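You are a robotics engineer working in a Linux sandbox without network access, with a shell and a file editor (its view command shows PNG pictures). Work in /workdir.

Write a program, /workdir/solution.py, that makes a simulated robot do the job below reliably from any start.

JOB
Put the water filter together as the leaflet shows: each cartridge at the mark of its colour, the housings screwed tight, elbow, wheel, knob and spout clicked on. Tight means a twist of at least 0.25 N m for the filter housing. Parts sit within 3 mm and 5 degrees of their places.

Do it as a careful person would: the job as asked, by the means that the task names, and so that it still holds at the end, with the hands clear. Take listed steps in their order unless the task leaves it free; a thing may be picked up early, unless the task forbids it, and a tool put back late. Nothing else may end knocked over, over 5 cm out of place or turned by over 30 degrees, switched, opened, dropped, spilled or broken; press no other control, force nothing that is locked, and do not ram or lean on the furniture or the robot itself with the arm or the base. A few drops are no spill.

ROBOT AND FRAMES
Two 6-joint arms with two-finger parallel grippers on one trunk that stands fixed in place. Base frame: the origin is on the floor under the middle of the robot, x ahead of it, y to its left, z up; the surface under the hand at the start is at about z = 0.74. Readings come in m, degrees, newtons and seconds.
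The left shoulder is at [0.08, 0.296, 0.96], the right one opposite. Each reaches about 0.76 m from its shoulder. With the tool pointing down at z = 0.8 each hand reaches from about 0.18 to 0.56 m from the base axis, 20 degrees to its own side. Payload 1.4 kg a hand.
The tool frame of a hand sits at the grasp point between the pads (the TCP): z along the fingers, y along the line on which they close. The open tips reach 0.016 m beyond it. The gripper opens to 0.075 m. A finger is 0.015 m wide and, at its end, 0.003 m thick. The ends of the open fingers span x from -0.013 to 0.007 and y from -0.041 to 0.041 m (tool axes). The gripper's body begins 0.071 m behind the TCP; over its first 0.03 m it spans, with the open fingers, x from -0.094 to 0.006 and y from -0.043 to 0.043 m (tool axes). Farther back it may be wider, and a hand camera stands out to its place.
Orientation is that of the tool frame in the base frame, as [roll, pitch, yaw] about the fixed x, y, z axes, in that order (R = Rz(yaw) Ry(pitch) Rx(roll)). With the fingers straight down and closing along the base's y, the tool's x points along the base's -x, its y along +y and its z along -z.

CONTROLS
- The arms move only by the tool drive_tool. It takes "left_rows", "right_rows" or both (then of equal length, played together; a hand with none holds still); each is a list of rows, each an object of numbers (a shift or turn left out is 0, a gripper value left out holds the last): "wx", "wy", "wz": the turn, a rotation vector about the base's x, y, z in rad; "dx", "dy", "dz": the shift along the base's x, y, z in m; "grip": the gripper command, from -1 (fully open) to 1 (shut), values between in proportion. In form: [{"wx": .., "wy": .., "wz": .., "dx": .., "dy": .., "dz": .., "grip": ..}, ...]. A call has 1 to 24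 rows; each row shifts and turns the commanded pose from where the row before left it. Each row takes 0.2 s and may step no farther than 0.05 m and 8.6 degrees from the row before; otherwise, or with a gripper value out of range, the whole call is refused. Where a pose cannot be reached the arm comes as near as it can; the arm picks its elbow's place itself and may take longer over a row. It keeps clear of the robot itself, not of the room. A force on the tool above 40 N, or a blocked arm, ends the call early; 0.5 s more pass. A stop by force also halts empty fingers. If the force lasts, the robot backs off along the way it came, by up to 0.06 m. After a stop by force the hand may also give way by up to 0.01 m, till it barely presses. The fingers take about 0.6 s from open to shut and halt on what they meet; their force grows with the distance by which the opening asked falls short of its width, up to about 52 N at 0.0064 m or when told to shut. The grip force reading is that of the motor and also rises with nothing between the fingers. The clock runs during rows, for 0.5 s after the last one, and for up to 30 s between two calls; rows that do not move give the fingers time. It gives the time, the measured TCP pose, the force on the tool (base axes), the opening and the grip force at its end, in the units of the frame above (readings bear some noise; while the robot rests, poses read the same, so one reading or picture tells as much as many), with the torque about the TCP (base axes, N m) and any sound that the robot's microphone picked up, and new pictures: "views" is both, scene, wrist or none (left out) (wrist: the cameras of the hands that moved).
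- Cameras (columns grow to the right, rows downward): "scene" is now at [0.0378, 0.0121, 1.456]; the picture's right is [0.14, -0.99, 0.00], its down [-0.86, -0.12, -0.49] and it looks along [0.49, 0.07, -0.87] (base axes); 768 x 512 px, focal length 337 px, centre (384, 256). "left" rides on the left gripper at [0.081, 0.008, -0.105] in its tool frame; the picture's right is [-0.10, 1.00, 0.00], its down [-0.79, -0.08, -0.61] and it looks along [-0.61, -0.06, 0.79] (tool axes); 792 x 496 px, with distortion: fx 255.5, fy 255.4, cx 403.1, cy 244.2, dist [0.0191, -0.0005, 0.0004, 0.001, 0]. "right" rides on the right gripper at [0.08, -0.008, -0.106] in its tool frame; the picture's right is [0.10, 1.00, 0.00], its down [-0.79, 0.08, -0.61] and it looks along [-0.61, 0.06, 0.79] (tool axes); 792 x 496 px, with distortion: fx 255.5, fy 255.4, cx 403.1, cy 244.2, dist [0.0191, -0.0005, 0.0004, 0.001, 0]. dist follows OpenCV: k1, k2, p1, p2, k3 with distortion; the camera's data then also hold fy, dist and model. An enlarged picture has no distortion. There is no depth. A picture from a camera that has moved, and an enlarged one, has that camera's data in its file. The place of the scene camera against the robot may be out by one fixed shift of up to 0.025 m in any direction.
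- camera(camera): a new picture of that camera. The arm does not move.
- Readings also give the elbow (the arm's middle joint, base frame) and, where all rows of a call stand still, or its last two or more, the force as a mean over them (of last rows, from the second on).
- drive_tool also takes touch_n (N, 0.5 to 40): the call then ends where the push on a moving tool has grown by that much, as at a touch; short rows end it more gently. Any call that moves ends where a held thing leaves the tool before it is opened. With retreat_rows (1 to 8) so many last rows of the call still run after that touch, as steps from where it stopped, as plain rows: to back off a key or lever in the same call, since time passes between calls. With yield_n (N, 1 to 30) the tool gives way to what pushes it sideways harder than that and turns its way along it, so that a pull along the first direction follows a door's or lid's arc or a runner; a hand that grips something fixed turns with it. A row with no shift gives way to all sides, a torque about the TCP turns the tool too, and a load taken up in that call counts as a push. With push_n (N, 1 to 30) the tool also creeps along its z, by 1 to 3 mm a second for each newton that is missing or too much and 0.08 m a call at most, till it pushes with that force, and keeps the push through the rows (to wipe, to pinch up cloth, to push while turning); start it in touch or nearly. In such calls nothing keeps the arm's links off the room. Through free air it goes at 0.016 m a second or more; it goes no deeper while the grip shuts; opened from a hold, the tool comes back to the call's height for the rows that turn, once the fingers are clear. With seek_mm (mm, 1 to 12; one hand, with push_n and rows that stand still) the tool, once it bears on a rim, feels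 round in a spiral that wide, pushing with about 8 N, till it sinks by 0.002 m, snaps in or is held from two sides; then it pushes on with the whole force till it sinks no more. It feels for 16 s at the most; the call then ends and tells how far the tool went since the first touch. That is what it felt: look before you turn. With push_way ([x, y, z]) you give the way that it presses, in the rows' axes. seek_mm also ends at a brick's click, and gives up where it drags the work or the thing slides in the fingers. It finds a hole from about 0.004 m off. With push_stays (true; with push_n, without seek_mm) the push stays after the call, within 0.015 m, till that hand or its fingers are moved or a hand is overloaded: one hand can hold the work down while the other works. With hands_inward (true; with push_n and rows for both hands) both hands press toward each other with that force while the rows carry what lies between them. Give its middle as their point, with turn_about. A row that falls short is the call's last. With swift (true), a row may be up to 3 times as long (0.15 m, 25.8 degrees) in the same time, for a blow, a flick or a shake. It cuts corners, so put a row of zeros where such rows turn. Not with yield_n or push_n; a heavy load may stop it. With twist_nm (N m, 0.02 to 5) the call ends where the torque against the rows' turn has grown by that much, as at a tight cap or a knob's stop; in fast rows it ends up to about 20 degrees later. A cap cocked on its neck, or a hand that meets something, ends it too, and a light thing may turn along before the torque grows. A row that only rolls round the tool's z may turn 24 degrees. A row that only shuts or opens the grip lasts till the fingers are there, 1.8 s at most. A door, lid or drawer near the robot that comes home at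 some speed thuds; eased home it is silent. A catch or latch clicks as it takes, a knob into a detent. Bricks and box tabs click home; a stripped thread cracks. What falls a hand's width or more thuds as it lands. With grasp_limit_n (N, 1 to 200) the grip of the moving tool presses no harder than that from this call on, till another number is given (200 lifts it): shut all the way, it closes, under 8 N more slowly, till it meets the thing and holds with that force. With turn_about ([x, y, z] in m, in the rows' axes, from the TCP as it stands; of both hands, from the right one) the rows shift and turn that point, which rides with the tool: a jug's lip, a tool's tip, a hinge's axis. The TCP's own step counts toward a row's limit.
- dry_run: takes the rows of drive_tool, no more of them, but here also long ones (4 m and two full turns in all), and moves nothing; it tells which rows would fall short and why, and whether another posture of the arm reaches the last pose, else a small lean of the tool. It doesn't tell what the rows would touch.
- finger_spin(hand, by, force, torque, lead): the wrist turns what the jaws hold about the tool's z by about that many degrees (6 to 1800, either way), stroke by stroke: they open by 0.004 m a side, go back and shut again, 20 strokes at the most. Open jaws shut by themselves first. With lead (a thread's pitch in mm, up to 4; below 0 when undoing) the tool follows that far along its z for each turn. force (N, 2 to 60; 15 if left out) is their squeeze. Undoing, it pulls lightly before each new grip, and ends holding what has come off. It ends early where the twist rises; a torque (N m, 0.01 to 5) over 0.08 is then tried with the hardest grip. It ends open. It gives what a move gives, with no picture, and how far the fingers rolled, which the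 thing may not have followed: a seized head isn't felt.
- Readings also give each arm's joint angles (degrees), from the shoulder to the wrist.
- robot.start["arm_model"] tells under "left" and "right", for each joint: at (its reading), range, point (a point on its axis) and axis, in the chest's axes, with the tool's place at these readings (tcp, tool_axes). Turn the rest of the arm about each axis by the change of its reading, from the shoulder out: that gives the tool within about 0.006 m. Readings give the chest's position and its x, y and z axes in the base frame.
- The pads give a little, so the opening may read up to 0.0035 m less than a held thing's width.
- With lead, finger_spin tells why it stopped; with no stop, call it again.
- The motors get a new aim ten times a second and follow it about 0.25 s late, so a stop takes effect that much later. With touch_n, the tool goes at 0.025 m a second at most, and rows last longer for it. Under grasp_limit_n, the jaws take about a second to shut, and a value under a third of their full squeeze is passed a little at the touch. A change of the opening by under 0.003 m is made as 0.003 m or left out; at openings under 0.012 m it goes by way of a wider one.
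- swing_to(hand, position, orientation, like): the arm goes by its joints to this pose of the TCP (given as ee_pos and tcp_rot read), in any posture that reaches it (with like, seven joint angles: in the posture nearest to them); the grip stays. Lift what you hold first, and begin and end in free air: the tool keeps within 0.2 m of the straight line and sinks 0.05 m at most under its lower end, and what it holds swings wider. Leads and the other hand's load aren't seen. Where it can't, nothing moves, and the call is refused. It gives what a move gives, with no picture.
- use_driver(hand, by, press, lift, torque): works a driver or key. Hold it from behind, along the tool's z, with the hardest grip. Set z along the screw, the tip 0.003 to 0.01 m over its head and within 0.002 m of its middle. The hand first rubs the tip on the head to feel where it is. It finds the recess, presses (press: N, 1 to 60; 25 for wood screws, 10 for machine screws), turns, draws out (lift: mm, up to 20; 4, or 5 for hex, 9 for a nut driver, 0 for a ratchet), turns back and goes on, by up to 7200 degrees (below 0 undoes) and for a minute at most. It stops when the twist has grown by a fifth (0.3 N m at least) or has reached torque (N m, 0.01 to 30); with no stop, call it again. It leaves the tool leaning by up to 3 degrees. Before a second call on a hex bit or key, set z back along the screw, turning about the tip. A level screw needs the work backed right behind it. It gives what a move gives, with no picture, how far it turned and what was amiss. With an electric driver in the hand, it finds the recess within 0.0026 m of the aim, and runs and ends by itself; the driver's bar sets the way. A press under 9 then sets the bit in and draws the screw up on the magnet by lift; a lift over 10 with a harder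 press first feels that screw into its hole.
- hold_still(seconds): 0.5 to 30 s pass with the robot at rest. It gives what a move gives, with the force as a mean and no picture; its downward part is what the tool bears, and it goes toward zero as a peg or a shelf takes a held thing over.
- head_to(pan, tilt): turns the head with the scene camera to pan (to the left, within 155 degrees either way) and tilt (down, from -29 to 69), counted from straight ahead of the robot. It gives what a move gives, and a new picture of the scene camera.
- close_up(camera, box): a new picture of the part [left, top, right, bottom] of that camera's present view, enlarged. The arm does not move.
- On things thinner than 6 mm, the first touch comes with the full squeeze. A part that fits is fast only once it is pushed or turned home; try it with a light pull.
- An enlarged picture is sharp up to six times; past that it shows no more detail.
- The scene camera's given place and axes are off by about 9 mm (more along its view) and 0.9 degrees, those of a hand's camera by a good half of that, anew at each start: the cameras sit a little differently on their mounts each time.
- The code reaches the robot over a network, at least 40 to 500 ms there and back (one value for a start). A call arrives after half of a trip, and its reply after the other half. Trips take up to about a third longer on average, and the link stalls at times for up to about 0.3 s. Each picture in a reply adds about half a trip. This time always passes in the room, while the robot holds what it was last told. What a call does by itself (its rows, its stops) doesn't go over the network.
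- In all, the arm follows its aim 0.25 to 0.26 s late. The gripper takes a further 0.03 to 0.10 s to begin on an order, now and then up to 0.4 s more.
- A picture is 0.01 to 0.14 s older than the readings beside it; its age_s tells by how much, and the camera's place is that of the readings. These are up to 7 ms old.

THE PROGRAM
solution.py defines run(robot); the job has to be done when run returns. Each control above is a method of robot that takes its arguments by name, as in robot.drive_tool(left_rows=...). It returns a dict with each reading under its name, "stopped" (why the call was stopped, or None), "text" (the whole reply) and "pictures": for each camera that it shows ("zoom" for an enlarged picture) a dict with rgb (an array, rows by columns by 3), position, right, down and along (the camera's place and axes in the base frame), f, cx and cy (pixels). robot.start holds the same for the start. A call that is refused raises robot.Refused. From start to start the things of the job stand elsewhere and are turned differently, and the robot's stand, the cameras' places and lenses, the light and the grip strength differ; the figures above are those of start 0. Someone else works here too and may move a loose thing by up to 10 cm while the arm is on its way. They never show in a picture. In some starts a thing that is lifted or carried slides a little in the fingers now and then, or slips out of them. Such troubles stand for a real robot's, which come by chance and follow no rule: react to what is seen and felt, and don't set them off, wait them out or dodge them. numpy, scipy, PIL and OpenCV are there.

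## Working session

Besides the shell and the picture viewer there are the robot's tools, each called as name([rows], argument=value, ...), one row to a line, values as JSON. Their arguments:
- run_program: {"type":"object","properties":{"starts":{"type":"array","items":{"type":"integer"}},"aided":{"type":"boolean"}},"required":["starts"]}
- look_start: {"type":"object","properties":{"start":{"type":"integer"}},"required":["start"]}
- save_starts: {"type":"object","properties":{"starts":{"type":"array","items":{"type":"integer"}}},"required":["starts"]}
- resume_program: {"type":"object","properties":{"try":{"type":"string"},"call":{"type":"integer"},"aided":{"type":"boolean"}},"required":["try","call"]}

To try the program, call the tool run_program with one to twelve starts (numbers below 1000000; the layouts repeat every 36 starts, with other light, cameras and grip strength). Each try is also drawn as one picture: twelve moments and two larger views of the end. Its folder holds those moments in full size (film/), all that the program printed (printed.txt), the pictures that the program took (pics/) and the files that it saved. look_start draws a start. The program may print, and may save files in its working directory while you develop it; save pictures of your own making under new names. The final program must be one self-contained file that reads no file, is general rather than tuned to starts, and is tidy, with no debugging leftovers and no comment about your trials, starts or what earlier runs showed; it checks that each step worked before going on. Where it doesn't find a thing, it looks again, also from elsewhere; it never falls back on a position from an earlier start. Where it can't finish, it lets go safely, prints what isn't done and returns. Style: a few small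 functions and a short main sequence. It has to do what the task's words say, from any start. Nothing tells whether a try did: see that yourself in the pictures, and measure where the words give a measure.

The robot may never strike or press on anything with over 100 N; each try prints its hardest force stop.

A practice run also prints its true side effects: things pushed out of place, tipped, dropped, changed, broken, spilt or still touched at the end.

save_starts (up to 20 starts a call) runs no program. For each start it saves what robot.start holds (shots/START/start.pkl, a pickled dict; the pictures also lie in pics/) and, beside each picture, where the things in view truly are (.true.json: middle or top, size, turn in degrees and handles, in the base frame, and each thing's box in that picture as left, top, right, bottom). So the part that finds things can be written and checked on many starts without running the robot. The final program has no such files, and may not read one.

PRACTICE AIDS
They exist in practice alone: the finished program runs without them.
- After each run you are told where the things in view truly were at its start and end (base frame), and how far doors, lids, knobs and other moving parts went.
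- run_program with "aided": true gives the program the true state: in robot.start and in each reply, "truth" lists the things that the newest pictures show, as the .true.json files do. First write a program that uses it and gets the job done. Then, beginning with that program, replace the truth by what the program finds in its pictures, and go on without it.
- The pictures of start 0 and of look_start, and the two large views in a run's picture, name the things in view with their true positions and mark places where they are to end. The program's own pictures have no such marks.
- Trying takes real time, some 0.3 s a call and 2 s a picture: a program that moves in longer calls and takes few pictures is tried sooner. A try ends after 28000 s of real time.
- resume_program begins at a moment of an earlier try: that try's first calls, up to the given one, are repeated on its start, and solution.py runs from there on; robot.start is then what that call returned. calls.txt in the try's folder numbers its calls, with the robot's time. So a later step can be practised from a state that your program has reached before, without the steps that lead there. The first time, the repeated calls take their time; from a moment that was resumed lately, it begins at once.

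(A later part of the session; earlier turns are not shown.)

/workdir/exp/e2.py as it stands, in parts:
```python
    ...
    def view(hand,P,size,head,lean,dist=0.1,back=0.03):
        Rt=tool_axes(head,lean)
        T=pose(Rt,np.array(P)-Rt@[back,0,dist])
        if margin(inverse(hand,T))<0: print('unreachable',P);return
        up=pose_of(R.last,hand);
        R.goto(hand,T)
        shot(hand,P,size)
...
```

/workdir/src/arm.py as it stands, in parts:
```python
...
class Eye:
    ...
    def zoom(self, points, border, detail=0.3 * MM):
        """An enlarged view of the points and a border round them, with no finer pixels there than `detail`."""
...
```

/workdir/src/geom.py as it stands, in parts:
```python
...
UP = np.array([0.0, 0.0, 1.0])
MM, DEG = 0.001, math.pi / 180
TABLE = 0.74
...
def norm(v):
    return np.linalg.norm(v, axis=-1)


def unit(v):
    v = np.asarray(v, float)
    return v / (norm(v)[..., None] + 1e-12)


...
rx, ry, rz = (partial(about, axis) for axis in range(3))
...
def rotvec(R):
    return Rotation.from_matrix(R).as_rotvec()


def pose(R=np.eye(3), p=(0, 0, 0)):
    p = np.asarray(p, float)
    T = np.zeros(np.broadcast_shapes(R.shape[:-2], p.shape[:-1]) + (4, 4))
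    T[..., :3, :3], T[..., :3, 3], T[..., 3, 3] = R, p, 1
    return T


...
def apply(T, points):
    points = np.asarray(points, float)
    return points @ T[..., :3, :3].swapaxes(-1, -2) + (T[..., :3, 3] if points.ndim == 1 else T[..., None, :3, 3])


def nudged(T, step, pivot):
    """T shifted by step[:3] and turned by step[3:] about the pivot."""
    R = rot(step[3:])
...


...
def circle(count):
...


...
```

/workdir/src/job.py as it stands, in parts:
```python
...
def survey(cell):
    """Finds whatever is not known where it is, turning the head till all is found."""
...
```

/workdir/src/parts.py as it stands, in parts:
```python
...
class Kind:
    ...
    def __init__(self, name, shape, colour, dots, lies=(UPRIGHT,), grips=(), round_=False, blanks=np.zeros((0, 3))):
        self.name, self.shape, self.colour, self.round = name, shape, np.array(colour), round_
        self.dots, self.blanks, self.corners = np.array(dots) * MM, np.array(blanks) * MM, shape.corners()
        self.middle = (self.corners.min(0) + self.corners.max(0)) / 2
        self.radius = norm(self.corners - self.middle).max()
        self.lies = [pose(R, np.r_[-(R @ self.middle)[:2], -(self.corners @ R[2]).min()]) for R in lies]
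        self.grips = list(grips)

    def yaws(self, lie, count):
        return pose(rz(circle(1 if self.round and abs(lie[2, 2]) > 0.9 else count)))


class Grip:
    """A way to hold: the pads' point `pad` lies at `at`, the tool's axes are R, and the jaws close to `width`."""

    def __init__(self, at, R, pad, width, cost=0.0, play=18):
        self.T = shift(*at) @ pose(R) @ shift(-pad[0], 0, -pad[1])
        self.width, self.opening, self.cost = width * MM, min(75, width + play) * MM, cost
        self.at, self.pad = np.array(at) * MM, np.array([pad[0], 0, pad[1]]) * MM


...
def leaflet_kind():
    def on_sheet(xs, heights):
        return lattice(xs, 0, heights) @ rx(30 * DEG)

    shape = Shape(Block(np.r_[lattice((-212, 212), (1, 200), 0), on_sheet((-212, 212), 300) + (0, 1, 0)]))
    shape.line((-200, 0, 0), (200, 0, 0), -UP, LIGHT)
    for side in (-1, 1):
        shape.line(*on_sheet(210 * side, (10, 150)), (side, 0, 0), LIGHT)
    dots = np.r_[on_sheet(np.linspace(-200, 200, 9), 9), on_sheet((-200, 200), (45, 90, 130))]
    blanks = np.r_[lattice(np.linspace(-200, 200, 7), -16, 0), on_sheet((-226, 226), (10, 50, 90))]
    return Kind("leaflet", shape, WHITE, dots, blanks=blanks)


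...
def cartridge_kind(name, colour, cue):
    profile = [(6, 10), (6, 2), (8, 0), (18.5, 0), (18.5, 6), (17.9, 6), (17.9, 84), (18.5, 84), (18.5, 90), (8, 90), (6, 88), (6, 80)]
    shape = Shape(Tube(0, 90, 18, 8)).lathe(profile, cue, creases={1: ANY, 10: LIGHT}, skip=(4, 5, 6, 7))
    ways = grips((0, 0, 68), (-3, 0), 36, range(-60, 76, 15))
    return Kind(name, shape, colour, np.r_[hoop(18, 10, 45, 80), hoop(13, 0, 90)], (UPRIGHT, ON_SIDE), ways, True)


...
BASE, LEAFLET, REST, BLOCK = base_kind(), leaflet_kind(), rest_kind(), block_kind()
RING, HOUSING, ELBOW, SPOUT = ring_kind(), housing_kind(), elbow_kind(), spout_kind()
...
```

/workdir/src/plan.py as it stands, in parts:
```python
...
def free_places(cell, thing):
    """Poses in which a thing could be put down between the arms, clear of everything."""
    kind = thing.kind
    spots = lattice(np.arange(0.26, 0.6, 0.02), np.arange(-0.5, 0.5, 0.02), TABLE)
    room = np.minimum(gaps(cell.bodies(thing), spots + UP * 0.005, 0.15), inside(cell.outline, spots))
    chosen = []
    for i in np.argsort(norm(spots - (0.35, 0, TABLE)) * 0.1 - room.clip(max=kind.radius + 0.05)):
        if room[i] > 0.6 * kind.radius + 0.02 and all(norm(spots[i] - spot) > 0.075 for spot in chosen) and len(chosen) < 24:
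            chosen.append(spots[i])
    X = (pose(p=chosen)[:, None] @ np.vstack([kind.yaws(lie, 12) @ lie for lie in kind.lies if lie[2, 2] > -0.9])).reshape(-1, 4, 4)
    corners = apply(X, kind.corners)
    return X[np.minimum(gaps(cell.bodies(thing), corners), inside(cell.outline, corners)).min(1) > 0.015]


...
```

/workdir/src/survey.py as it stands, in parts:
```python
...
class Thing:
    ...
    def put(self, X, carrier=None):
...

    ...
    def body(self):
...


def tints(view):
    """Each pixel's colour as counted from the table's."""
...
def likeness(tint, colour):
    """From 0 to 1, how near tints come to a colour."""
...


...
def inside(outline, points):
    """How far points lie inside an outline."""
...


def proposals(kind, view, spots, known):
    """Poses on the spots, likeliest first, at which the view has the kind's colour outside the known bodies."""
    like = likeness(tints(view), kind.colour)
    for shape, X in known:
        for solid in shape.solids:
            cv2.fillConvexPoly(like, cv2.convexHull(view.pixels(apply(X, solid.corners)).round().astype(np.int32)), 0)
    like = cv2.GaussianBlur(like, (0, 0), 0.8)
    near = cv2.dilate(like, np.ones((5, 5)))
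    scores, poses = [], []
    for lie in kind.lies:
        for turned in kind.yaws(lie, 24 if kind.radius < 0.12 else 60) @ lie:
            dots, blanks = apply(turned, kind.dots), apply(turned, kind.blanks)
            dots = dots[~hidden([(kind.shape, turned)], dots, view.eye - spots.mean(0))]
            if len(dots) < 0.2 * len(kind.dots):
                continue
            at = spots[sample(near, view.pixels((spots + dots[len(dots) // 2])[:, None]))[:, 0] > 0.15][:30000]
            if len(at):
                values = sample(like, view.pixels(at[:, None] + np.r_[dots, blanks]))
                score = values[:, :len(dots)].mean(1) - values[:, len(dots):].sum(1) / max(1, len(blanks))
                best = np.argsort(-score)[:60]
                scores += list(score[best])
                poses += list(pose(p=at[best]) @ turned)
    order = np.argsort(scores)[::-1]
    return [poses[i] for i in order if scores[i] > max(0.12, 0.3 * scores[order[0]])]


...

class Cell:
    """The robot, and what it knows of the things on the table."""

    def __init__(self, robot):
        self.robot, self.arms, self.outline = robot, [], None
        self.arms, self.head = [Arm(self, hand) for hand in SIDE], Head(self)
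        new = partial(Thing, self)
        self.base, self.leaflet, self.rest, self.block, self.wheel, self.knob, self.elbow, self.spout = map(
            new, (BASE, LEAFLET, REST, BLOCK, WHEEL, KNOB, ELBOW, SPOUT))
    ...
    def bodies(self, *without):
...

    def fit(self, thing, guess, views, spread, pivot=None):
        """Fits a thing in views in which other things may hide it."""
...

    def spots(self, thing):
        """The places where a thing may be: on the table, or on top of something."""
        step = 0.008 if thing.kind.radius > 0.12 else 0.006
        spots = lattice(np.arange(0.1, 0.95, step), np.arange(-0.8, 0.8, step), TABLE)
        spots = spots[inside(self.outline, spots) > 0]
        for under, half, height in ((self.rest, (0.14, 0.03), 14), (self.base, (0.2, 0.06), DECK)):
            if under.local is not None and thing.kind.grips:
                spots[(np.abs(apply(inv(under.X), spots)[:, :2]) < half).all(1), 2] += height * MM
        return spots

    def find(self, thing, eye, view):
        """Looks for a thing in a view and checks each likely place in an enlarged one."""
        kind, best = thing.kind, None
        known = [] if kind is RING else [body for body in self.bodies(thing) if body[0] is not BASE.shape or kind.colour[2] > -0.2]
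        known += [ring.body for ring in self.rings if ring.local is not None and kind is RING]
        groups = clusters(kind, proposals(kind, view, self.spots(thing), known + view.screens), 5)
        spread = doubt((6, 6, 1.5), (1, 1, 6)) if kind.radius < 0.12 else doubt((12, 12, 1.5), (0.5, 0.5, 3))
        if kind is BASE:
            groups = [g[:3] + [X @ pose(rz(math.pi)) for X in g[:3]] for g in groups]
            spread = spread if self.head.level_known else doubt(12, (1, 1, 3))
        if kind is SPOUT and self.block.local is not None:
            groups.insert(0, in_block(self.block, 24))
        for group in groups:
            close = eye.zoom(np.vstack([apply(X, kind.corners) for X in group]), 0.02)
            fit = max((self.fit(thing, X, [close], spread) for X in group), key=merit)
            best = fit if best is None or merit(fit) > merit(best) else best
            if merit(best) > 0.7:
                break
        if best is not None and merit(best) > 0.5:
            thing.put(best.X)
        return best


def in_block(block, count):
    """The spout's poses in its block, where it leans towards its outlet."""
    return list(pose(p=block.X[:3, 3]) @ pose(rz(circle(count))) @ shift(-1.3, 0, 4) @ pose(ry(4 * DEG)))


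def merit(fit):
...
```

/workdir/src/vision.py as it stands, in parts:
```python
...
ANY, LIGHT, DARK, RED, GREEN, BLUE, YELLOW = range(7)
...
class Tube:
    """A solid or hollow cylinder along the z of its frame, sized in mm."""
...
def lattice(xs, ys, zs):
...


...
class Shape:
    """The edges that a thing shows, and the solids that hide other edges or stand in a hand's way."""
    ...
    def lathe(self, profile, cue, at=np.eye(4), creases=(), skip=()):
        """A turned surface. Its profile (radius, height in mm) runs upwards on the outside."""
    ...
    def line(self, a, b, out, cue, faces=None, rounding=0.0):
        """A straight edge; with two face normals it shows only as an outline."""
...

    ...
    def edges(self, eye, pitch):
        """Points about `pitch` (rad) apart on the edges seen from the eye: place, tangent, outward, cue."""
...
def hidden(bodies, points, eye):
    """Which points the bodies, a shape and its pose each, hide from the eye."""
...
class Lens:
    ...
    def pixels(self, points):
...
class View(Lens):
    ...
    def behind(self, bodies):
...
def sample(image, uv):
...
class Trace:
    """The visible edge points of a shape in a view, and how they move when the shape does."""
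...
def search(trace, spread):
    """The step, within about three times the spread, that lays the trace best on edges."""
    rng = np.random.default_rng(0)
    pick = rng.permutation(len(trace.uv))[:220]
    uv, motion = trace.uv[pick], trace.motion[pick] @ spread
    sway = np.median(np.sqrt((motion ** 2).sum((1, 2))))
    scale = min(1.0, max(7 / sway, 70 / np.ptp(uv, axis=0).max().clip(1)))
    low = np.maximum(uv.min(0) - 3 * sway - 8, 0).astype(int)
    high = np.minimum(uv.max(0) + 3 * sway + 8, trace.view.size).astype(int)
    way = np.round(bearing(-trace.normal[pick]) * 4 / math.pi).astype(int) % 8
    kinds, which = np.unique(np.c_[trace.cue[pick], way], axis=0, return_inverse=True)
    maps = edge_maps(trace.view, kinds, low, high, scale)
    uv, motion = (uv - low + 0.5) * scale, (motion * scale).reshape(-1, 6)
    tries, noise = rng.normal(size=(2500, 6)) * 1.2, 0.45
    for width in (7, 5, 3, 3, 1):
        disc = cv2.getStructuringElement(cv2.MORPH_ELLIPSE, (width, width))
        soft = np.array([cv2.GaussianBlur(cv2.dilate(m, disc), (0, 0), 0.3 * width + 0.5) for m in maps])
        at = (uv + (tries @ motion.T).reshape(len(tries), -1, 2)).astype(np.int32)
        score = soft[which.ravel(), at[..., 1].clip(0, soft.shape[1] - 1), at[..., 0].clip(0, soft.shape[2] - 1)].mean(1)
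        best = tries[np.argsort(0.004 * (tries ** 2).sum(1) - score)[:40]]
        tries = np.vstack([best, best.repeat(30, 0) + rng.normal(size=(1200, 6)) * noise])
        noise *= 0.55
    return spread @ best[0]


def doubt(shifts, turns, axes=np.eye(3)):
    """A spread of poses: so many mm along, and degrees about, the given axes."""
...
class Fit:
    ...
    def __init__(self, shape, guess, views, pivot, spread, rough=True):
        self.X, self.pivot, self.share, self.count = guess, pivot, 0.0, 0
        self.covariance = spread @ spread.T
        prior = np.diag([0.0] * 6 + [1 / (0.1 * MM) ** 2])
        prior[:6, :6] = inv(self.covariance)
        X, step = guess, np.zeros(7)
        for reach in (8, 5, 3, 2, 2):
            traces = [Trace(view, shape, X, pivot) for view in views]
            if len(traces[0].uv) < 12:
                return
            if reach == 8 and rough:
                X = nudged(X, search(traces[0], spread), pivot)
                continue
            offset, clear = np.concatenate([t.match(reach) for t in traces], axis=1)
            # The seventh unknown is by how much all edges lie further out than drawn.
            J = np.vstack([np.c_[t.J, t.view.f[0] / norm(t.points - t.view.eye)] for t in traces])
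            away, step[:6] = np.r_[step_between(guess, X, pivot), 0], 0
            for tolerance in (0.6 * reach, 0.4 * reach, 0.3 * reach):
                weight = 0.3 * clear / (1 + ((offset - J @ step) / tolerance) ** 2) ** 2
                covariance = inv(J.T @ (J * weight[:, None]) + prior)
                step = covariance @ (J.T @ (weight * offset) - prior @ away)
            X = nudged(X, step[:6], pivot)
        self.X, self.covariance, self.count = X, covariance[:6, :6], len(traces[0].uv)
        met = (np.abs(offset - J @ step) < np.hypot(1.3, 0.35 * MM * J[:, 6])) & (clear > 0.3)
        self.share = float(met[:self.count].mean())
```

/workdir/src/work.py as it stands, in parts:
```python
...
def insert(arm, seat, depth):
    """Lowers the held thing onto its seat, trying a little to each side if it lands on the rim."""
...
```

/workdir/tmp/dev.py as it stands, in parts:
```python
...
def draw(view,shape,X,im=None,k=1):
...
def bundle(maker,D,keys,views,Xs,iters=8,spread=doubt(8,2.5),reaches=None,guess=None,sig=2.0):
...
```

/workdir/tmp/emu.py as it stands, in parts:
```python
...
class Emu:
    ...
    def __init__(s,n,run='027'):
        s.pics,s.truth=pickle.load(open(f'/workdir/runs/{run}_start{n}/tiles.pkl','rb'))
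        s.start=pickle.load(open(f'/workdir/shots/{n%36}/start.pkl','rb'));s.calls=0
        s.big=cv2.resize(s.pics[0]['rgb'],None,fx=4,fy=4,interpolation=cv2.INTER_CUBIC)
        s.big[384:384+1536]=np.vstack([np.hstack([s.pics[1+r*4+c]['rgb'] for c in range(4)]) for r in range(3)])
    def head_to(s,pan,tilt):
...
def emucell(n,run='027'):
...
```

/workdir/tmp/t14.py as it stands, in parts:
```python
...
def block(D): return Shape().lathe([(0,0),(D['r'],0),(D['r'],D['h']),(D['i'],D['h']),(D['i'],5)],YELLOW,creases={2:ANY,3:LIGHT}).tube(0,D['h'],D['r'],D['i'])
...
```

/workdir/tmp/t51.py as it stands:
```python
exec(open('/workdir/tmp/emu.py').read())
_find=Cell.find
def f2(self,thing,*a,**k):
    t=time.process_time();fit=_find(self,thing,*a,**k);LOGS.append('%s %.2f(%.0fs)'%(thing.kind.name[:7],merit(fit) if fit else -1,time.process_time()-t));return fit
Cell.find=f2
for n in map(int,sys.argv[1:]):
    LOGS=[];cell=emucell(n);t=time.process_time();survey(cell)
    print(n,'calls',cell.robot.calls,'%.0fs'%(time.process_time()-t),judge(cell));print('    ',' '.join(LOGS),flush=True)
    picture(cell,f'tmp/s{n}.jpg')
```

View /workdir/tmp/m.png

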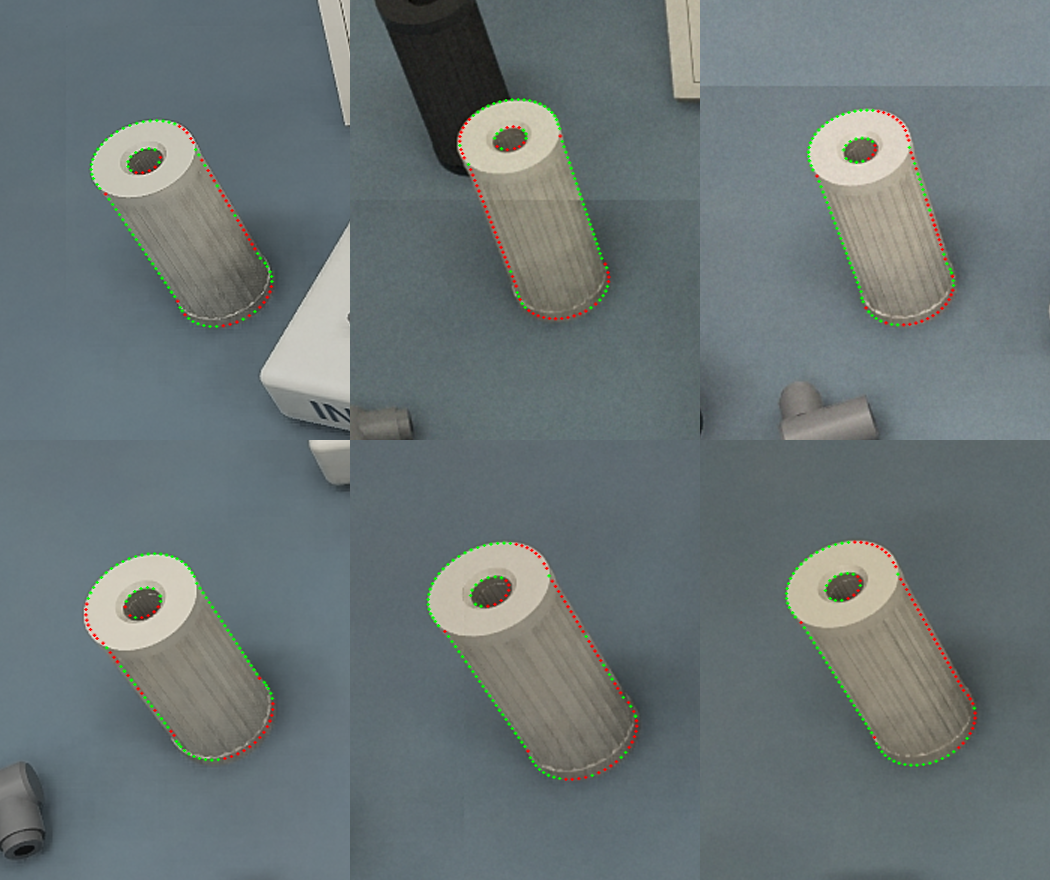

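```bash
cd /workdir && cp -r src src_bak1 && python - <<'EOF'
import re
def sub(f,a,b):
    s=open(f).read(); assert s.count(a)==1,(f,a,s.count(a)); open(f,'w').write(s.replace(a,b))
def between(f,a,b,new):
    s=open(f).read(); i=s.index(a); j=s.index(b,i); open(f,'w').write(s[:i]+new+s[j:])
open('tmp/ed.py','w').write('''
def sub(f,a,b):
    f='/workdir/src/'+f+'.py' if '/' not in f else f
    s=open(f).read(); assert s.count(a)==1,(f,a,s.count(a)); open(f,'w').write(s.replace(a,b))
def between(f,a,b,new):
    f='/workdir/src/'+f+'.py' if '/' not in f else f
    s=open(f).read(); i=s.index(a); j=s.index(b,i) if b else len(s); open(f,'w').write(s[:i]+new+s[j:])
''')
sub('src/vision.py','''    """The step, within about three times the spread, that lays the trace best on edges."""
''','''    """The step, within about three times the spread, that lays the trace best on edges, and how well it does."""
''')
sub('src/vision.py','''        best = tries[np.argsort(0.004 * (tries ** 2).sum(1) - score)[:40]]
''','''        best = tries[np.argsort(0.004 * (tries ** 2).sum(1) - score)[:40]]
''')
sub('src/vision.py','    return spread @ best[0]\n','    return spread @ best[0], score.max()\n')
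sub('src/vision.py','search(traces[0], spread), pivot)','search(traces[0], spread)[0], pivot)')
sub('src/parts.py','creases={1: ANY, 10: LIGHT}','creases={1: ANY, 3: ANY, 8: ANY, 10: LIGHT}')
between('src/survey.py','def proposals(','class Cell:','''def proposals(kind, view, spots, known, count):
    """Up to so many poses, at different spots and likeliest first, at which the view has the kind's colour."""
    like = likeness(tints(view), kind.colour)
    for shape, X in known:
        for solid in shape.solids:
            cv2.fillConvexPoly(like, cv2.convexHull(view.pixels(apply(X, solid.corners)).round().astype(np.int32)), 0)
    like = cv2.GaussianBlur(like, (0, 0), 0.8)
    near = cv2.dilate(like, np.ones((5, 5)))
    scores, poses = [0.12], [np.zeros((4, 4))]
    for turned in kind.layings(60 if kind.large else 12):
        dots, blanks = apply(turned, kind.dots), apply(turned, kind.blanks)
        dots = dots[~hidden([(kind.shape, turned)], dots, view.eye - spots.mean(0))]
        at = spots[sample(near, view.pixels((spots + dots[len(dots) // 2])[:, None]))[:, 0] > 0.15] if len(dots) > 4 else []
        if len(at):
            values = sample(like, view.pixels(at[:30000, None] + np.r_[dots, blanks]))
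            score = values[:, :len(dots)].mean(1) - values[:, len(dots):].sum(1) / max(1, len(blanks))
            best = np.argsort(-score)[:300]
            scores += list(score[best])
            poses += list(pose(p=at[best]) @ turned)
    scores, poses, chosen = np.array(scores), np.array(poses), []
    sights = unit(apply(poses, kind.middle) - view.eye)
    while len(chosen) < count and scores.argmax():
        chosen.append(poses[scores.argmax()])
        apart = norm(sights - sights[scores.argmax()])[1:] * norm(chosen[-1][:3, 3] - view.eye)
        scores[1:][apart < min(0.7 * kind.radius, 0.06)] = 0
    return chosen


def lookalikes(kind, X, view):
    """The ways in which a kind may lie where the view shows something like pose X, each laid on the edges there."""
    middle, spread = apply(X, kind.middle), doubt(np.array([400, 400, 15]) * kind.radius, (1, 1, 5))
    sight, level, found = middle - view.eye, apply(X, kind.corners)[:, 2].min(), []
    for Y in kind.layings(24):
        height = level + apply(Y, kind.middle)[2]
        pivot = middle + sight * (height - middle[2]) / sight[2]
        Y = pose(p=np.r_[pivot[:2], level]) @ Y
        trace = Trace(view, kind.shape, Y, pivot)
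        if len(trace.uv) > 20:
            step, score = search(trace, spread)
            found.append((score, nudged(Y, step, pivot)))
    return [Y for _, Y in sorted(found, key=lambda option: -option[0])[:6]]


''')
between('src/survey.py','    def find(self','def in_block(','''    def find(self, thing, eye, view):
        """Looks for a thing in a view and checks each likely place in an enlarged one."""
        kind, fits = thing.kind, []
        known = [body for body in self.bodies(thing) if body[0] is not BASE.shape or kind.colour[2] > -0.2]
        known = [body for body in known if kind is not RING or body[0] is RING.shape]
        places = [[X] for X in proposals(kind, view, self.spots(thing), known + view.screens, 6)]
        if kind is SPOUT and self.block.local is not None:
            places.insert(0, in_block(self.block, 24))
        for guesses in places:
            close = eye.zoom(np.vstack([apply(X, kind.corners) for X in guesses]), 0.02 + min(0.04, 0.6 * kind.radius))
            spread = doubt((4, 4, 1.5), (1, 1, 6))
            if kind.large:
                guesses += [guesses[0] @ pose(rz(math.pi))] * (kind is BASE)
                spread = doubt((12, 12, 1.5), (0.5, 0.5, 3)) if self.head.level_known else doubt(12, (1, 1, 3))
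            elif len(guesses) == 1:
                guesses = lookalikes(kind, guesses[0], close.behind(self.bodies(thing)))
            fits += [self.fit(thing, X, [close], spread) for X in guesses]
            if max(map(merit, fits), default=0) > 0.7:
                break
        best = max(fits, key=merit, default=None)
        if best is not None and merit(best) > 0.55:
            thing.put(best.X)
        return best


''')
sub('src/survey.py','0.008 if thing.kind.radius > 0.12 else 0.006','0.008 if thing.kind.large else 0.006')
between('src/parts.py','    def yaws(','class Grip:','''    def layings(self, count):
        """Its poses on a level surface, turned in so many ways where that makes a difference."""
        return np.vstack([pose(rz(circle(1 if self.round and abs(lie[2, 2]) > 0.9 else count))) @ lie for lie in self.lies])


''')
sub('src/parts.py','        self.grips = list(grips)\n','        self.grips, self.large = list(grips), self.radius > 0.12\n')
sub('src/plan.py','''    X = (pose(p=chosen)[:, None] @ np.vstack([kind.yaws(lie, 12) @ lie for lie in kind.lies if lie[2, 2] > -0.9])).reshape(-1, 4, 4)
''','''    X = (pose(p=chosen)[:, None] @ [X for X in kind.layings(12) if X[2, 2] > -0.9]).reshape(-1, 4, 4)
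''')
EOF
python - <<'EOF'
import re
s=open('/workdir/tmp/emu.py').read()
s=s.replace("s.big[384:384+1536]=np.vstack([np.hstack([s.pics[1+r*4+c]['rgb'] for c in range(4)]) for r in range(3)])","""for r in range(3):
            for c in range(4):
                t=s.pics[1+r*4+c]['rgb'];o=s.big[384+512*r:896+512*r,768*c:768*c+768]
                o[:]=(t*(o.mean((0,1))/t.mean((0,1))).astype(np.float32)).clip(0,255)""")
open('/workdir/tmp/emu.py','w').write(s)
EOF
(python tmp/t51.py 1 6 7 9 10 11 > tmp/a.txt 2>&1 &  python tmp/t51.py 12 13 14 15 16 17 > tmp/b.txt 2>&1; wait); cat tmp/a.txt tmp/b.txt
```

```text
1 calls 22 55s ['filter housing d181 tilt 91/90', 'filter housing d131 tilt 91/90']
     base 0.97(1s) leaflet 0.80(0s) seal re 0.89(0s) spout b 0.90(0s) ring 0.98(0s) ring 0.99(0s) ring 0.99(0s) housing 0.81(3s) housing 0.84(3s) housing 0.84(4s) white c 0.79(3s) black c 0.87(3s) green c 0.72(18s) wheel 0.94(3s) knob 0.96(3s) spout 0.84(4s) elbow 0.91(8s)
6 calls 27 54s ['sediment cartridge d589 tilt 90/0']
     base 0.97(1s) leaflet 0.63(1s) seal re 0.91(0s) spout b 0.75(0s) ring 0.99(0s) ring 0.98(0s) ring 1.01(0s) housing 0.87(3s) housing 0.91(3s) housing 0.84(3s) white c 0.67(18s) black c 0.83(3s) green c 0.77(4s) wheel 0.96(2s) knob 0.98(3s) spout 0.81(4s) elbow 0.94(7s)
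7 calls 22 50s []
     base 0.97(1s) leaflet 0.79(0s) seal re 0.89(0s) spout b 0.81(0s) ring 0.98(0s) ring 0.95(0s) ring 0.99(0s) housing 0.83(3s) housing 0.77(3s) housing 0.75(3s) white c 0.74(3s) black c 0.93(3s) green c 0.86(3s) wheel 0.84(2s) knob 0.94(14s) spout 0.81(4s) elbow 0.88(8s)
9 calls 22 50s ['filter housing d150 tilt 0/90']
     base 0.96(1s) leaflet 1.01(1s) seal re 0.89(0s) spout b 0.82(0s) ring 1.01(0s) ring 1.00(0s) ring 0.97(0s) housing 0.90(3s) housing 0.97(4s) housing 0.97(3s) white c 0.68(16s) black c 0.86(3s) green c 0.86(3s) wheel 0.84(2s) knob 0.98(3s) spout 0.90(4s) elbow 0.92(7s)
10 calls 44 107s ['filter housing d163 tilt 90/90', 'missing flow knob']
     base 0.96(1s) leaflet 1.01(1s) seal re 0.83(0s) spout b 0.87(0s) ring 0.99(0s) ring 0.97(0s) ring 0.98(0s) housing 0.79(2s) housing 0.92(3s) housing 0.91(3s) white c 0.66(17s) black c 0.70(3s) green c 0.70(17s) wheel 0.82(2s) knob 0.37(14s) spout 0.90(4s) elbow 0.95(8s) knob 0.37(15s) knob 0.37(15s)
11 calls 30 59s ['sediment cartridge d240 tilt 90/0']
     base 0.97(1s) leaflet 0.75(1s) seal re 0.87(0s) spout b 0.88(0s) ring 0.97(0s) ring 0.96(0s) ring 0.95(0s) housing 0.89(3s) housing 0.89(3s) housing 0.90(3s) white c 0.64(17s) black c 0.93(3s) green c 0.95(3s) wheel 0.67(11s) knob 0.97(2s) spout 0.86(4s) elbow 0.86(6s)
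12 calls 27 90s ['filter housing d142 tilt 90/90', 'filter housing d173 tilt 90/90']
     base 0.95(1s) leaflet 0.80(1s) seal re 0.92(0s) spout b 0.73(0s) ring 0.95(0s) ring 0.96(0s) ring 1.01(0s) housing 0.90(3s) housing 0.90(3s) housing 0.91(3s) white c 0.70(18s) black c 0.73(3s) green c 0.77(3s) wheel 0.96(3s) knob 0.98(2s) spout 0.83(4s) elbow 0.57(44s)
13 calls 32 84s []
     base 0.96(1s) leaflet 1.01(1s) seal re 0.87(0s) spout b 0.83(0s) ring 1.00(0s) ring 0.99(0s) ring 0.98(0s) housing 0.82(4s) housing 0.76(3s) housing 0.85(4s) white c 0.57(17s) black c 0.62(19s) green c 0.70(19s) wheel 0.87(2s) knob 0.97(2s) spout 0.81(3s) elbow 0.86(8s)
14 calls 17 37s []
     base 0.96(1s) leaflet 0.79(1s) seal re 0.90(0s) spout b 0.75(0s) ring 0.98(0s) ring 1.00(0s) ring 0.99(0s) housing 0.83(3s) housing 0.84(4s) housing 0.80(3s) white c 0.71(3s) black c 0.92(3s) green c 0.82(3s) wheel 0.91(2s) knob 0.94(3s) spout 0.84(4s) elbow 0.85(7s)
15 calls 25 59s []
     base 0.96(1s) leaflet 1.01(0s) seal re 0.89(0s) spout b 0.77(0s) ring 0.97(0s) ring 0.98(0s) ring 1.00(0s) housing 0.77(3s) housing 0.78(3s) housing 0.93(2s) white c 0.66(17s) black c 0.88(4s) green c 0.81(3s) wheel 0.97(3s) knob 0.97(10s) spout 0.81(4s) elbow 0.80(8s)
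16 calls 17 40s []
     base 0.97(1s) leaflet 0.81(0s) seal re 0.88(0s) spout b 0.73(0s) ring 0.96(0s) ring 0.98(0s) ring 1.01(0s) housing 0.98(3s) housing 0.83(4s) housing 0.90(3s) white c 0.72(3s) black c 0.81(3s) green c 0.78(3s) wheel 0.94(3s) knob 0.93(3s) spout 0.83(3s) elbow 0.88(8s)
17 calls 24 59s ['sediment cartridge d98 tilt 1/0', 'carbon cartridge d674 tilt 89/0']
     base 0.94(1s) leaflet 0.79(1s) seal re 0.88(0s) spout b 0.74(0s) ring 0.98(0s) ring 0.99(0s) ring 0.99(0s) housing 0.81(3s) housing 0.86(3s) housing 0.79(3s) white c 0.88(8s) black c 0.59(18s) green c 0.77(3s) wheel 0.92(2s) knob 0.92(3s) spout 0.86(4s) elbow 0.83(8s)
```

```bash
cd /workdir && cat > tmp/t52.py <<'EOF'
exec(open('/workdir/tmp/emu.py').read())
ims=[]
for n in (13,10):
  cell=emucell(n);cell.things=cell.things[:1];survey(cell)
  T=cell.robot.truth;b=next(t for t in T if t['name']=='filter base');off=cell.base.X[:2,3]-b['centre'][:2]
  for name,th in zip(('sediment','carbon','mineral'),cell.cartridges):
    t=next(t for t in T if t['name']==name+' cartridge')
    X=pose(p=np.r_[t['centre'][:2]+off,TABLE]);v=cell.head.zoom(apply(X,th.kind.corners),0.02)
    f=cell.fit(th,X,[v],doubt((6,6,1.5),(1,1,6)));print(n,f.share,f.count,(f.X-X)[:3,3]/MM,rotvec(f.X[:3,:3])/DEG)
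    ims.append(draw(v,th.kind.shape,f.X,k=2)[200:840,450:1090])
cv2.imwrite('tmp/m.png',np.vstack([np.hstack(ims[:3]),np.hstack(ims[3:])]))
EOF
python tmp/t52.py
```

```text
13 0.5887096774193549 124 [4.31 0.51 0.23] [0.15 0.01 0.01]
13 0.5118110236220472 127 [5.59 3.36 0.57] [0.02 0.21 0.01]
13 0.765625 128 [4.72 3.15 0.54] [ 0.21 -0.15  0.  ]
10 0.6036036036036037 111 [ 1.57 -0.41  0.19] [-0.03 -1.03 -0.08]
10 0.6728971962616822 107 [-0.49 -0.29  0.43] [-0.31  0.2  -0.01]
10 0.6846846846846847 111 [-0.19 -0.22  0.5 ] [-0.49  0.19  0.  ]
```

View /workdir/tmp/m.png

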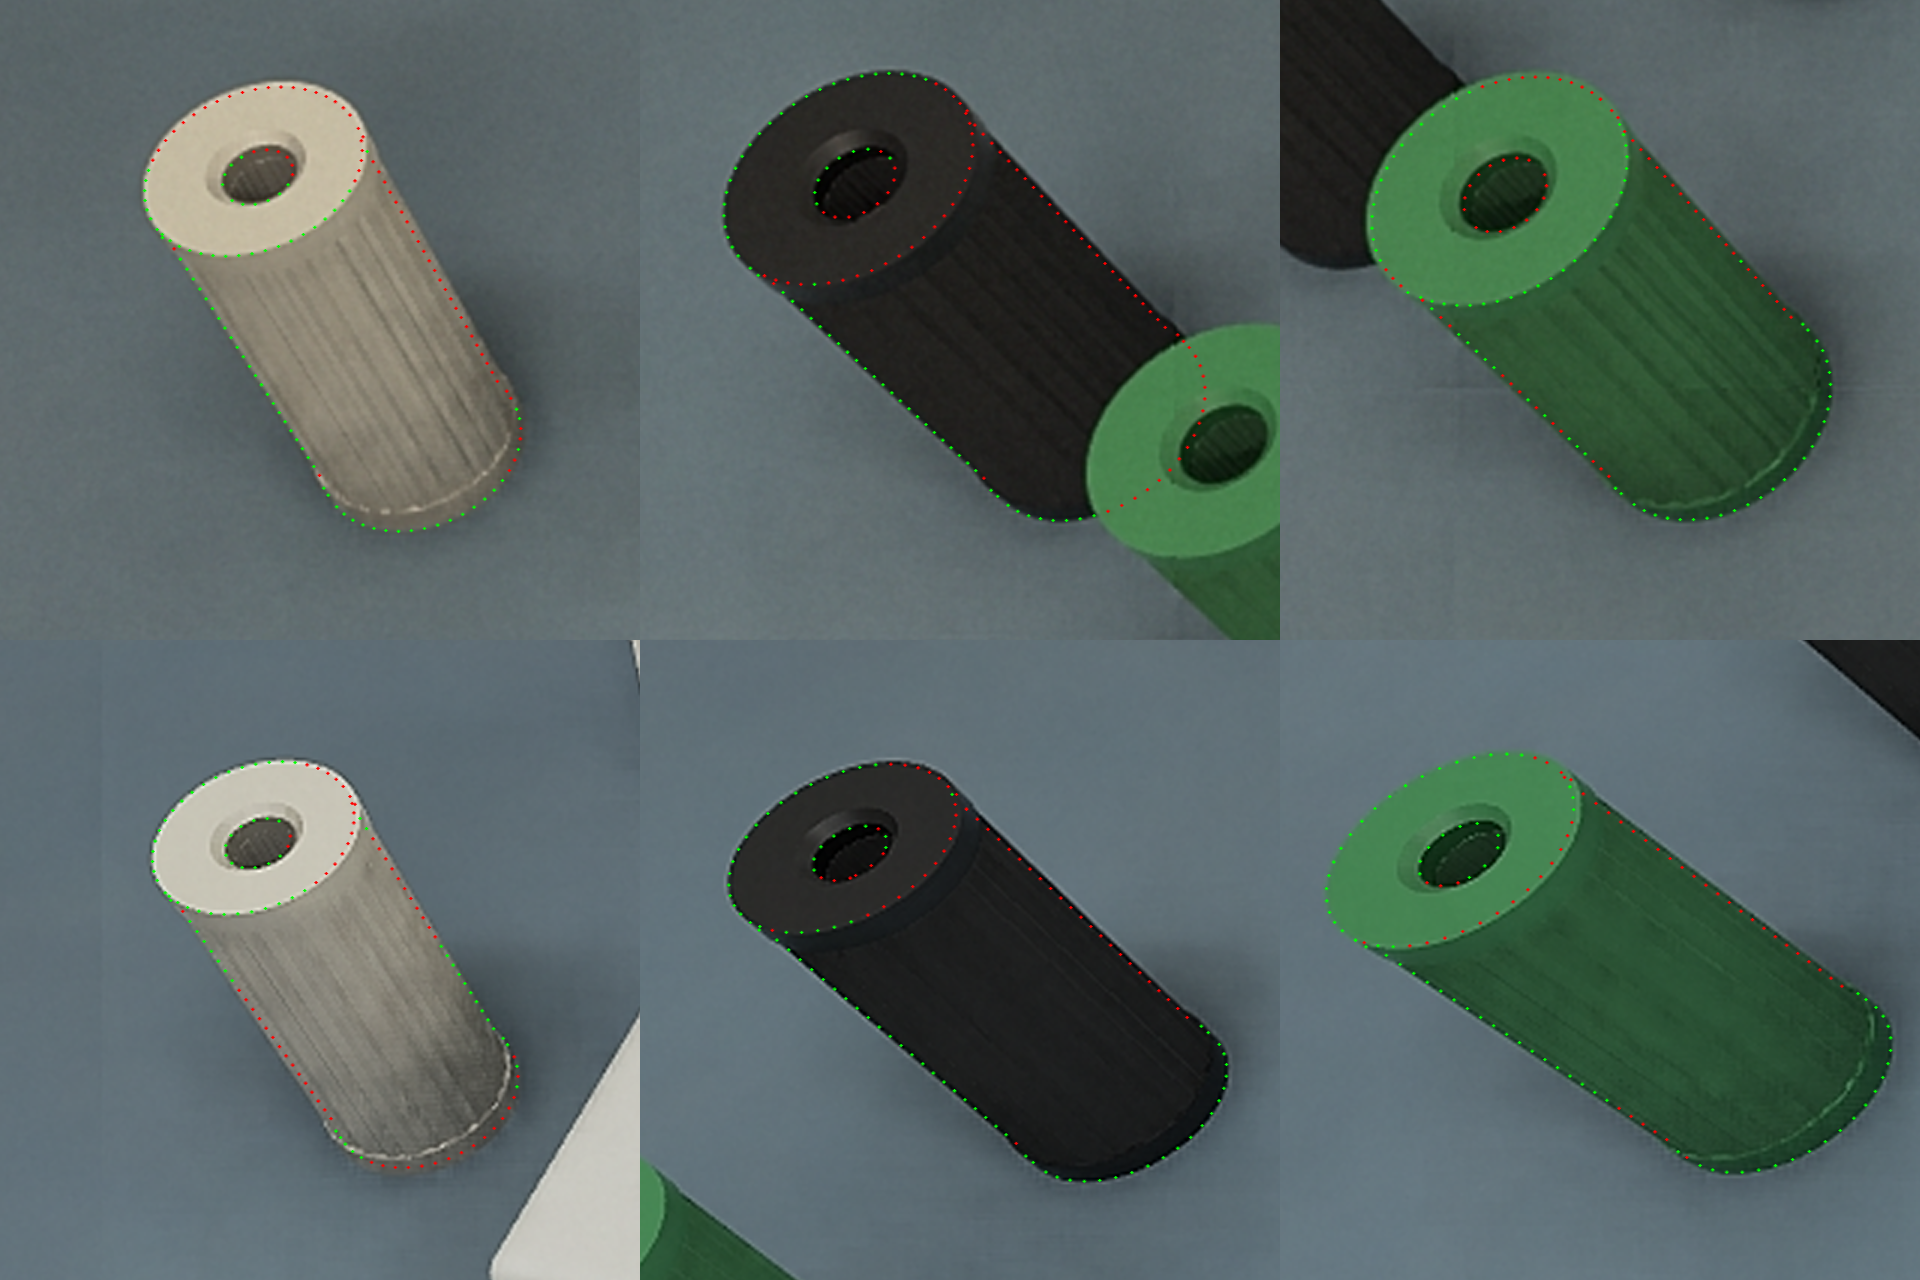

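```bash
cd /workdir && cat > tmp/t53.py <<'EOF'
exec(open('/workdir/tmp/emu.py').read())
V={0:[],1:[],2:[]};XS={0:[],1:[],2:[]}
LV=[];LX=[]
for n in (1,7,9,10,11,12,13,14,15,16):
  cell=emucell(n);cell.things=cell.things[:2];survey(cell)
  T=cell.robot.truth;b=next(t for t in T if t['name']=='filter base');off=cell.base.X[:2,3]-b['centre'][:2]
  for i,(name,th) in enumerate(zip(('sediment','carbon','mineral'),cell.cartridges)):
    t=next(t for t in T if t['name']==name+' cartridge')
    X=pose(p=np.r_[t['centre'][:2]+off,TABLE]);v=cell.head.zoom(apply(X,th.kind.corners),0.02)
    f=cell.fit(th,X,[v],doubt((6,6,1.5),(1,1,6)));V[i].append(v);XS[i].append(f.X)
  if n!=11: LV.append(cell.head.zoom(apply(cell.leaflet.X,LEAFLET.corners),0.02));LX.append(cell.leaflet.X)
  del cell
for i,cue in enumerate((ANY,DARK,GREEN)):
  def maker(D):
    c,w,H,h,k=D['c'],D['w'],D['H'],D['h'],D['k']
    return Shape(Tube(0,90,18,8)).lathe([(h,10),(h,2),(8,0),(c,0),(c,6),(w,6),(w,H-6),(c,H-6),(c,H),(8,H),(h,H-k),(h,80)],cue,creases={1:ANY,3:ANY,8:ANY,10:LIGHT},skip=(4,5,6,7))
  bundle(maker,dict(c=18.8,w=18.2,H=90,h=6.1,k=2),['c','w','H','h'],V[i],XS[i],iters=6,spread=doubt((8,8,.7),.3),reaches=[4,4,3,3,2,2])
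def maker(D):
    def on_sheet(xs,hs): return lattice(xs,0,hs)@rx(D['a']*DEG)
    s=Shape().line((-200,0,0),(200,0,0),-UP,LIGHT)
    for side in (-1,1): s.line(*on_sheet(D['w']*side,(10,150)),(side,0,0),LIGHT)
    return s
for v,X in zip(LV,LX):
    bundle(maker,dict(a=30,w=210),['a','w'],[v],[X],iters=6,spread=doubt((8,8,.7),(.1,.1,2)),reaches=[12,10,8,4,2,2],sig=5)
EOF
python tmp/t53.py
```

```text
share [0.92 0.95 0.97 0.95 0.99 0.9  0.96 0.97 0.94 0.86]
c=19.05(0.03), w=18.54(0.02), H=90.23(0.17), h=6.29(0.04)
share [0.9  0.92 0.91 0.92 0.94 0.79 0.79 0.93 0.9  0.92]
c=18.82(0.03), w=18.28(0.02), H=89.66(0.14), h=6.31(0.06)
share [0.92 0.94 0.93 0.94 0.96 0.78 0.78 0.92 0.9  0.9 ]
c=18.95(0.02), w=18.28(0.02), H=89.43(0.15), h=6.31(0.06)
share [1.]
a=29.99(0.61), w=211.67(0.30)
share [1.]
a=30.05(0.61), w=211.66(0.30)
share [1.]
a=29.31(0.52), w=210.33(0.30)
share [1.]
a=29.61(0.55), w=210.52(0.30)
share [1.]
a=30.00(0.62), w=211.39(0.30)
share [1.]
a=29.53(0.56), w=210.52(0.30)
share [1.]
a=30.03(0.66), w=211.61(0.31)
share [1.]
a=29.35(0.55), w=210.27(0.31)
share [1.]
a=30.03(0.60), w=210.97(0.30)
```

```bash
cd /workdir && python - <<'EOF'
exec(open('tmp/ed.py').read())
sub('parts','[(6, 10), (6, 2), (8, 0), (18.5, 0), (18.5, 6), (17.9, 6), (17.9, 84), (18.5, 84), (18.5, 90), (8, 90), (6, 88), (6, 80)]','[(6.3, 10), (6.3, 2), (8, 0), (18.9, 0), (18.9, 6), (18.3, 6), (18.3, 84), (18.9, 84), (18.9, 90), (8, 90), (6.3, 88), (6.3, 80)]')
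sub('parts','Shape(Tube(0, 90, 18, 8))','Shape(Tube(0, 90, 18.4, 8))')
sub('parts','on_sheet(210 * side','on_sheet(211 * side')
between('survey','def proposals(','    near = cv2.dilate','''def colour_map(kind, view, known):
    """From 0 to 1, how like the kind's colour each pixel is; 0 on the known bodies."""
    like = likeness(tints(view), kind.colour)
    for shape, X in known:
        for solid in shape.solids:
            cv2.fillConvexPoly(like, cv2.convexHull(view.pixels(apply(X, solid.corners)).round().astype(np.int32)), 0)
    return cv2.GaussianBlur(like, (0, 0), 0.8)


def seen_dots(kind, X, eye):
    dots = apply(X, kind.dots)
    return dots[~hidden([(kind.shape, X)], dots, eye)]


def proposals(kind, view, spots, like, count):
    """Up to so many poses, at different spots and likeliest first, at which the view has the kind's colour."""
''')
sub('survey','''        dots, blanks = apply(turned, kind.dots), apply(turned, kind.blanks)
        dots = dots[~hidden([(kind.shape, turned)], dots, view.eye - spots.mean(0))]
''','''        dots, blanks = seen_dots(kind, turned, view.eye - spots.mean(0)), apply(turned, kind.blanks)
''')
sub('survey','''        places = [[X] for X in proposals(kind, view, self.spots(thing), known + view.screens, 6)]
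''','''        like = colour_map(kind, view, known + view.screens)
        places = [[X] for X in proposals(kind, view, self.spots(thing), like, 6)]
''')
sub('survey','''            fits += [self.fit(thing, X, [close], spread) for X in guesses]
''','''            for fit in [self.fit(thing, X, [close], spread) for X in guesses]:
                fit.colour = sample(like, view.pixels(seen_dots(kind, fit.X, view.eye))[None]).mean()
                fit.room = inside(self.outline, apply(fit.X, kind.corners)).min()
                fits += [fit] * bool(fit.colour > 0.1)
''')
s=open('tmp/t51.py').read().replace("'%s %.2f(%.0fs)'%(thing.kind.name[:7],merit(fit) if fit else -1,","'%s %.2f c%.2f(%.0fs)'%(thing.kind.name[:5],merit(fit) if fit else -1,fit.colour if fit else -1,")
open('tmp/t51.py','w').write(s)
EOF
(python tmp/t51.py 1 6 7 9 10 11 > tmp/a.txt 2>&1 &  python tmp/t51.py 12 13 14 15 16 17 > tmp/b.txt 2>&1; wait); cat tmp/a.txt tmp/b.txt
```

```text
1 calls 17 38s []
     base 0.97 c0.94(1s) leafl 1.01 c0.78(0s) seal  0.89 c0.78(0s) spout 0.90 c0.57(0s) ring 0.98 c0.56(0s) ring 0.99 c0.54(0s) ring 0.99 c0.55(0s) housi 0.81 c0.30(3s) housi 0.84 c0.36(4s) housi 0.87 c0.33(3s) white 0.99 c0.83(3s) black 0.92 c0.48(3s) green 0.95 c0.55(3s) wheel 0.94 c0.40(2s) knob 0.96 c0.20(2s) spout 0.84 c0.22(3s) elbow 0.91 c0.67(8s)
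6 calls 25 50s ['sediment cartridge d478 tilt 91/0']
     base 0.97 c0.92(1s) leafl 0.63 c0.75(1s) seal  0.91 c0.79(0s) spout 0.75 c0.55(0s) ring 0.99 c0.59(0s) ring 0.98 c0.60(0s) ring 1.01 c0.57(0s) housi 0.87 c0.60(3s) housi 0.91 c0.50(4s) housi 0.84 c0.24(3s) white 0.70 c0.75(12s) black 0.94 c0.52(3s) green 0.95 c0.55(3s) wheel 0.96 c0.41(3s) knob 0.98 c0.31(3s) spout 0.81 c0.21(4s) elbow 0.94 c0.67(8s)
7 calls 22 49s []
     base 0.97 c0.94(1s) leafl 1.01 c0.79(1s) seal  0.89 c0.82(0s) spout 0.81 c0.56(0s) ring 0.98 c0.50(0s) ring 0.95 c0.46(0s) ring 0.99 c0.46(0s) housi 0.83 c0.32(3s) housi 0.77 c0.22(4s) housi 0.75 c0.43(3s) white 0.96 c0.79(3s) black 0.93 c0.50(3s) green 0.95 c0.50(3s) wheel 0.84 c0.33(2s) knob 0.94 c0.22(13s) spout 0.81 c0.27(3s) elbow 0.88 c0.67(8s)
9 calls 17 34s []
     base 0.96 c0.95(1s) leafl 1.01 c0.78(0s) seal  0.89 c0.81(0s) spout 0.82 c0.58(0s) ring 1.01 c0.60(0s) ring 1.00 c0.57(0s) ring 0.97 c0.57(0s) housi 0.90 c0.55(3s) housi 0.97 c0.31(4s) housi 0.88 c0.44(3s) white 0.89 c0.85(3s) black 0.94 c0.57(3s) green 0.93 c0.65(3s) wheel 0.84 c0.40(2s) knob 0.98 c0.19(2s) spout 0.90 c0.23(3s) elbow 0.92 c0.63(6s)
10 calls 34 56s ['missing flow knob']
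     base 0.96 c0.95(1s) leafl 1.01 c0.87(0s) seal  0.83 c0.78(0s) spout 0.87 c0.57(0s) ring 0.99 c0.58(0s) ring 0.97 c0.60(0s) ring 0.98 c0.57(0s) housi 0.79 c0.29(2s) housi 0.92 c0.33(2s) housi 0.74 c0.34(2s) white 0.94 c0.90(2s) black 0.93 c0.49(2s) green 0.95 c0.55(2s) wheel 0.82 c0.49(2s) knob 0.37 c0.11(11s) spout 0.90 c0.20(3s) elbow 0.95 c0.65(5s) knob 0.37 c0.11(9s) knob 0.37 c0.11(11s)
11 calls 26 31s ['sediment cartridge d264 tilt 89/0']
     base 0.97 c0.93(1s) leafl 0.72 c0.72(1s) seal  0.87 c0.78(0s) spout 0.88 c0.54(0s) ring 0.97 c0.47(0s) ring 0.96 c0.45(0s) ring 0.95 c0.48(0s) housi 0.89 c0.44(2s) housi 0.89 c0.34(2s) housi 0.90 c0.35(2s) white 0.73 c0.36(4s) black 0.95 c0.44(2s) green 0.94 c0.45(2s) wheel 0.67 c0.33(6s) knob 0.97 c0.31(1s) spout 0.86 c0.22(2s) elbow 0.86 c0.54(4s)
12 calls 22 78s []
     base 0.95 c0.91(1s) leafl 1.01 c0.89(1s) seal  0.92 c0.80(0s) spout 0.73 c0.54(0s) ring 0.95 c0.54(0s) ring 0.96 c0.52(0s) ring 1.01 c0.57(0s) housi 0.90 c0.27(4s) housi 0.85 c0.45(3s) housi 0.90 c0.50(4s) white 0.88 c0.96(3s) black 0.82 c0.50(4s) green 0.88 c0.32(3s) wheel 0.96 c0.42(3s) knob 0.98 c0.26(3s) spout 0.83 c0.33(4s) elbow 0.57 c0.60(45s)
13 calls 20 48s []
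     base 0.96 c0.93(1s) leafl 1.01 c0.75(1s) seal  0.87 c0.80(0s) spout 0.83 c0.60(0s) ring 1.00 c0.57(0s) ring 0.99 c0.57(0s) ring 0.98 c0.56(0s) housi 0.82 c0.44(4s) housi 0.76 c0.28(4s) housi 0.85 c0.23(3s) white 0.89 c0.78(12s) black 0.86 c0.49(3s) green 0.88 c0.33(3s) wheel 0.87 c0.43(2s) knob 0.97 c0.26(2s) spout 0.81 c0.21(4s) elbow 0.86 c0.72(8s)
14 calls 17 37s []
     base 0.96 c0.92(1s) leafl 1.01 c0.81(0s) seal  0.90 c0.82(0s) spout 0.75 c0.48(0s) ring 0.98 c0.57(0s) ring 1.00 c0.56(0s) ring 0.99 c0.56(0s) housi 0.83 c0.31(3s) housi 0.84 c0.58(3s) housi 0.80 c0.31(3s) white 0.94 c0.84(3s) black 0.94 c0.47(4s) green 0.94 c0.44(3s) wheel 0.91 c0.37(2s) knob 0.94 c0.27(2s) spout 0.84 c0.20(3s) elbow 0.85 c0.68(8s)
15 calls 20 35s []
     base 0.96 c0.95(1s) leafl 1.01 c0.77(0s) seal  0.89 c0.80(0s) spout 0.77 c0.63(0s) ring 0.97 c0.60(0s) ring 0.98 c0.59(0s) ring 1.00 c0.60(0s) housi 0.77 c0.50(2s) housi 0.78 c0.33(2s) housi 0.93 c0.36(2s) white 0.94 c0.87(2s) black 0.95 c0.52(2s) green 0.94 c0.57(2s) wheel 0.97 c0.47(2s) knob 0.97 c0.21(8s) spout 0.81 c0.30(3s) elbow 0.80 c0.74(6s)
16 calls 17 26s []
     base 0.97 c0.81(1s) leafl 1.01 c0.93(0s) seal  0.88 c0.82(0s) spout 0.73 c0.61(0s) ring 0.96 c0.64(0s) ring 0.98 c0.62(0s) ring 1.01 c0.62(0s) housi 0.98 c0.36(2s) housi 0.83 c0.40(2s) housi 0.90 c0.28(2s) white 0.91 c0.96(2s) black 0.93 c0.44(2s) green 0.96 c0.51(2s) wheel 0.94 c0.46(2s) knob 0.93 c0.27(2s) spout 0.83 c0.26(3s) elbow 0.88 c0.66(5s)
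17 calls 17 26s []
     base 0.94 c0.95(1s) leafl 1.01 c0.76(0s) seal  0.88 c0.82(0s) spout 0.74 c0.59(0s) ring 0.98 c0.59(0s) ring 0.99 c0.57(0s) ring 0.99 c0.56(0s) housi 0.81 c0.36(2s) housi 0.86 c0.47(2s) housi 0.79 c0.26(3s) white 0.87 c0.89(2s) black 0.93 c0.45(2s) green 0.95 c0.51(2s) wheel 0.92 c0.39(2s) knob 0.92 c0.33(2s) spout 0.86 c0.34(2s) elbow 0.83 c0.67(5s)
```

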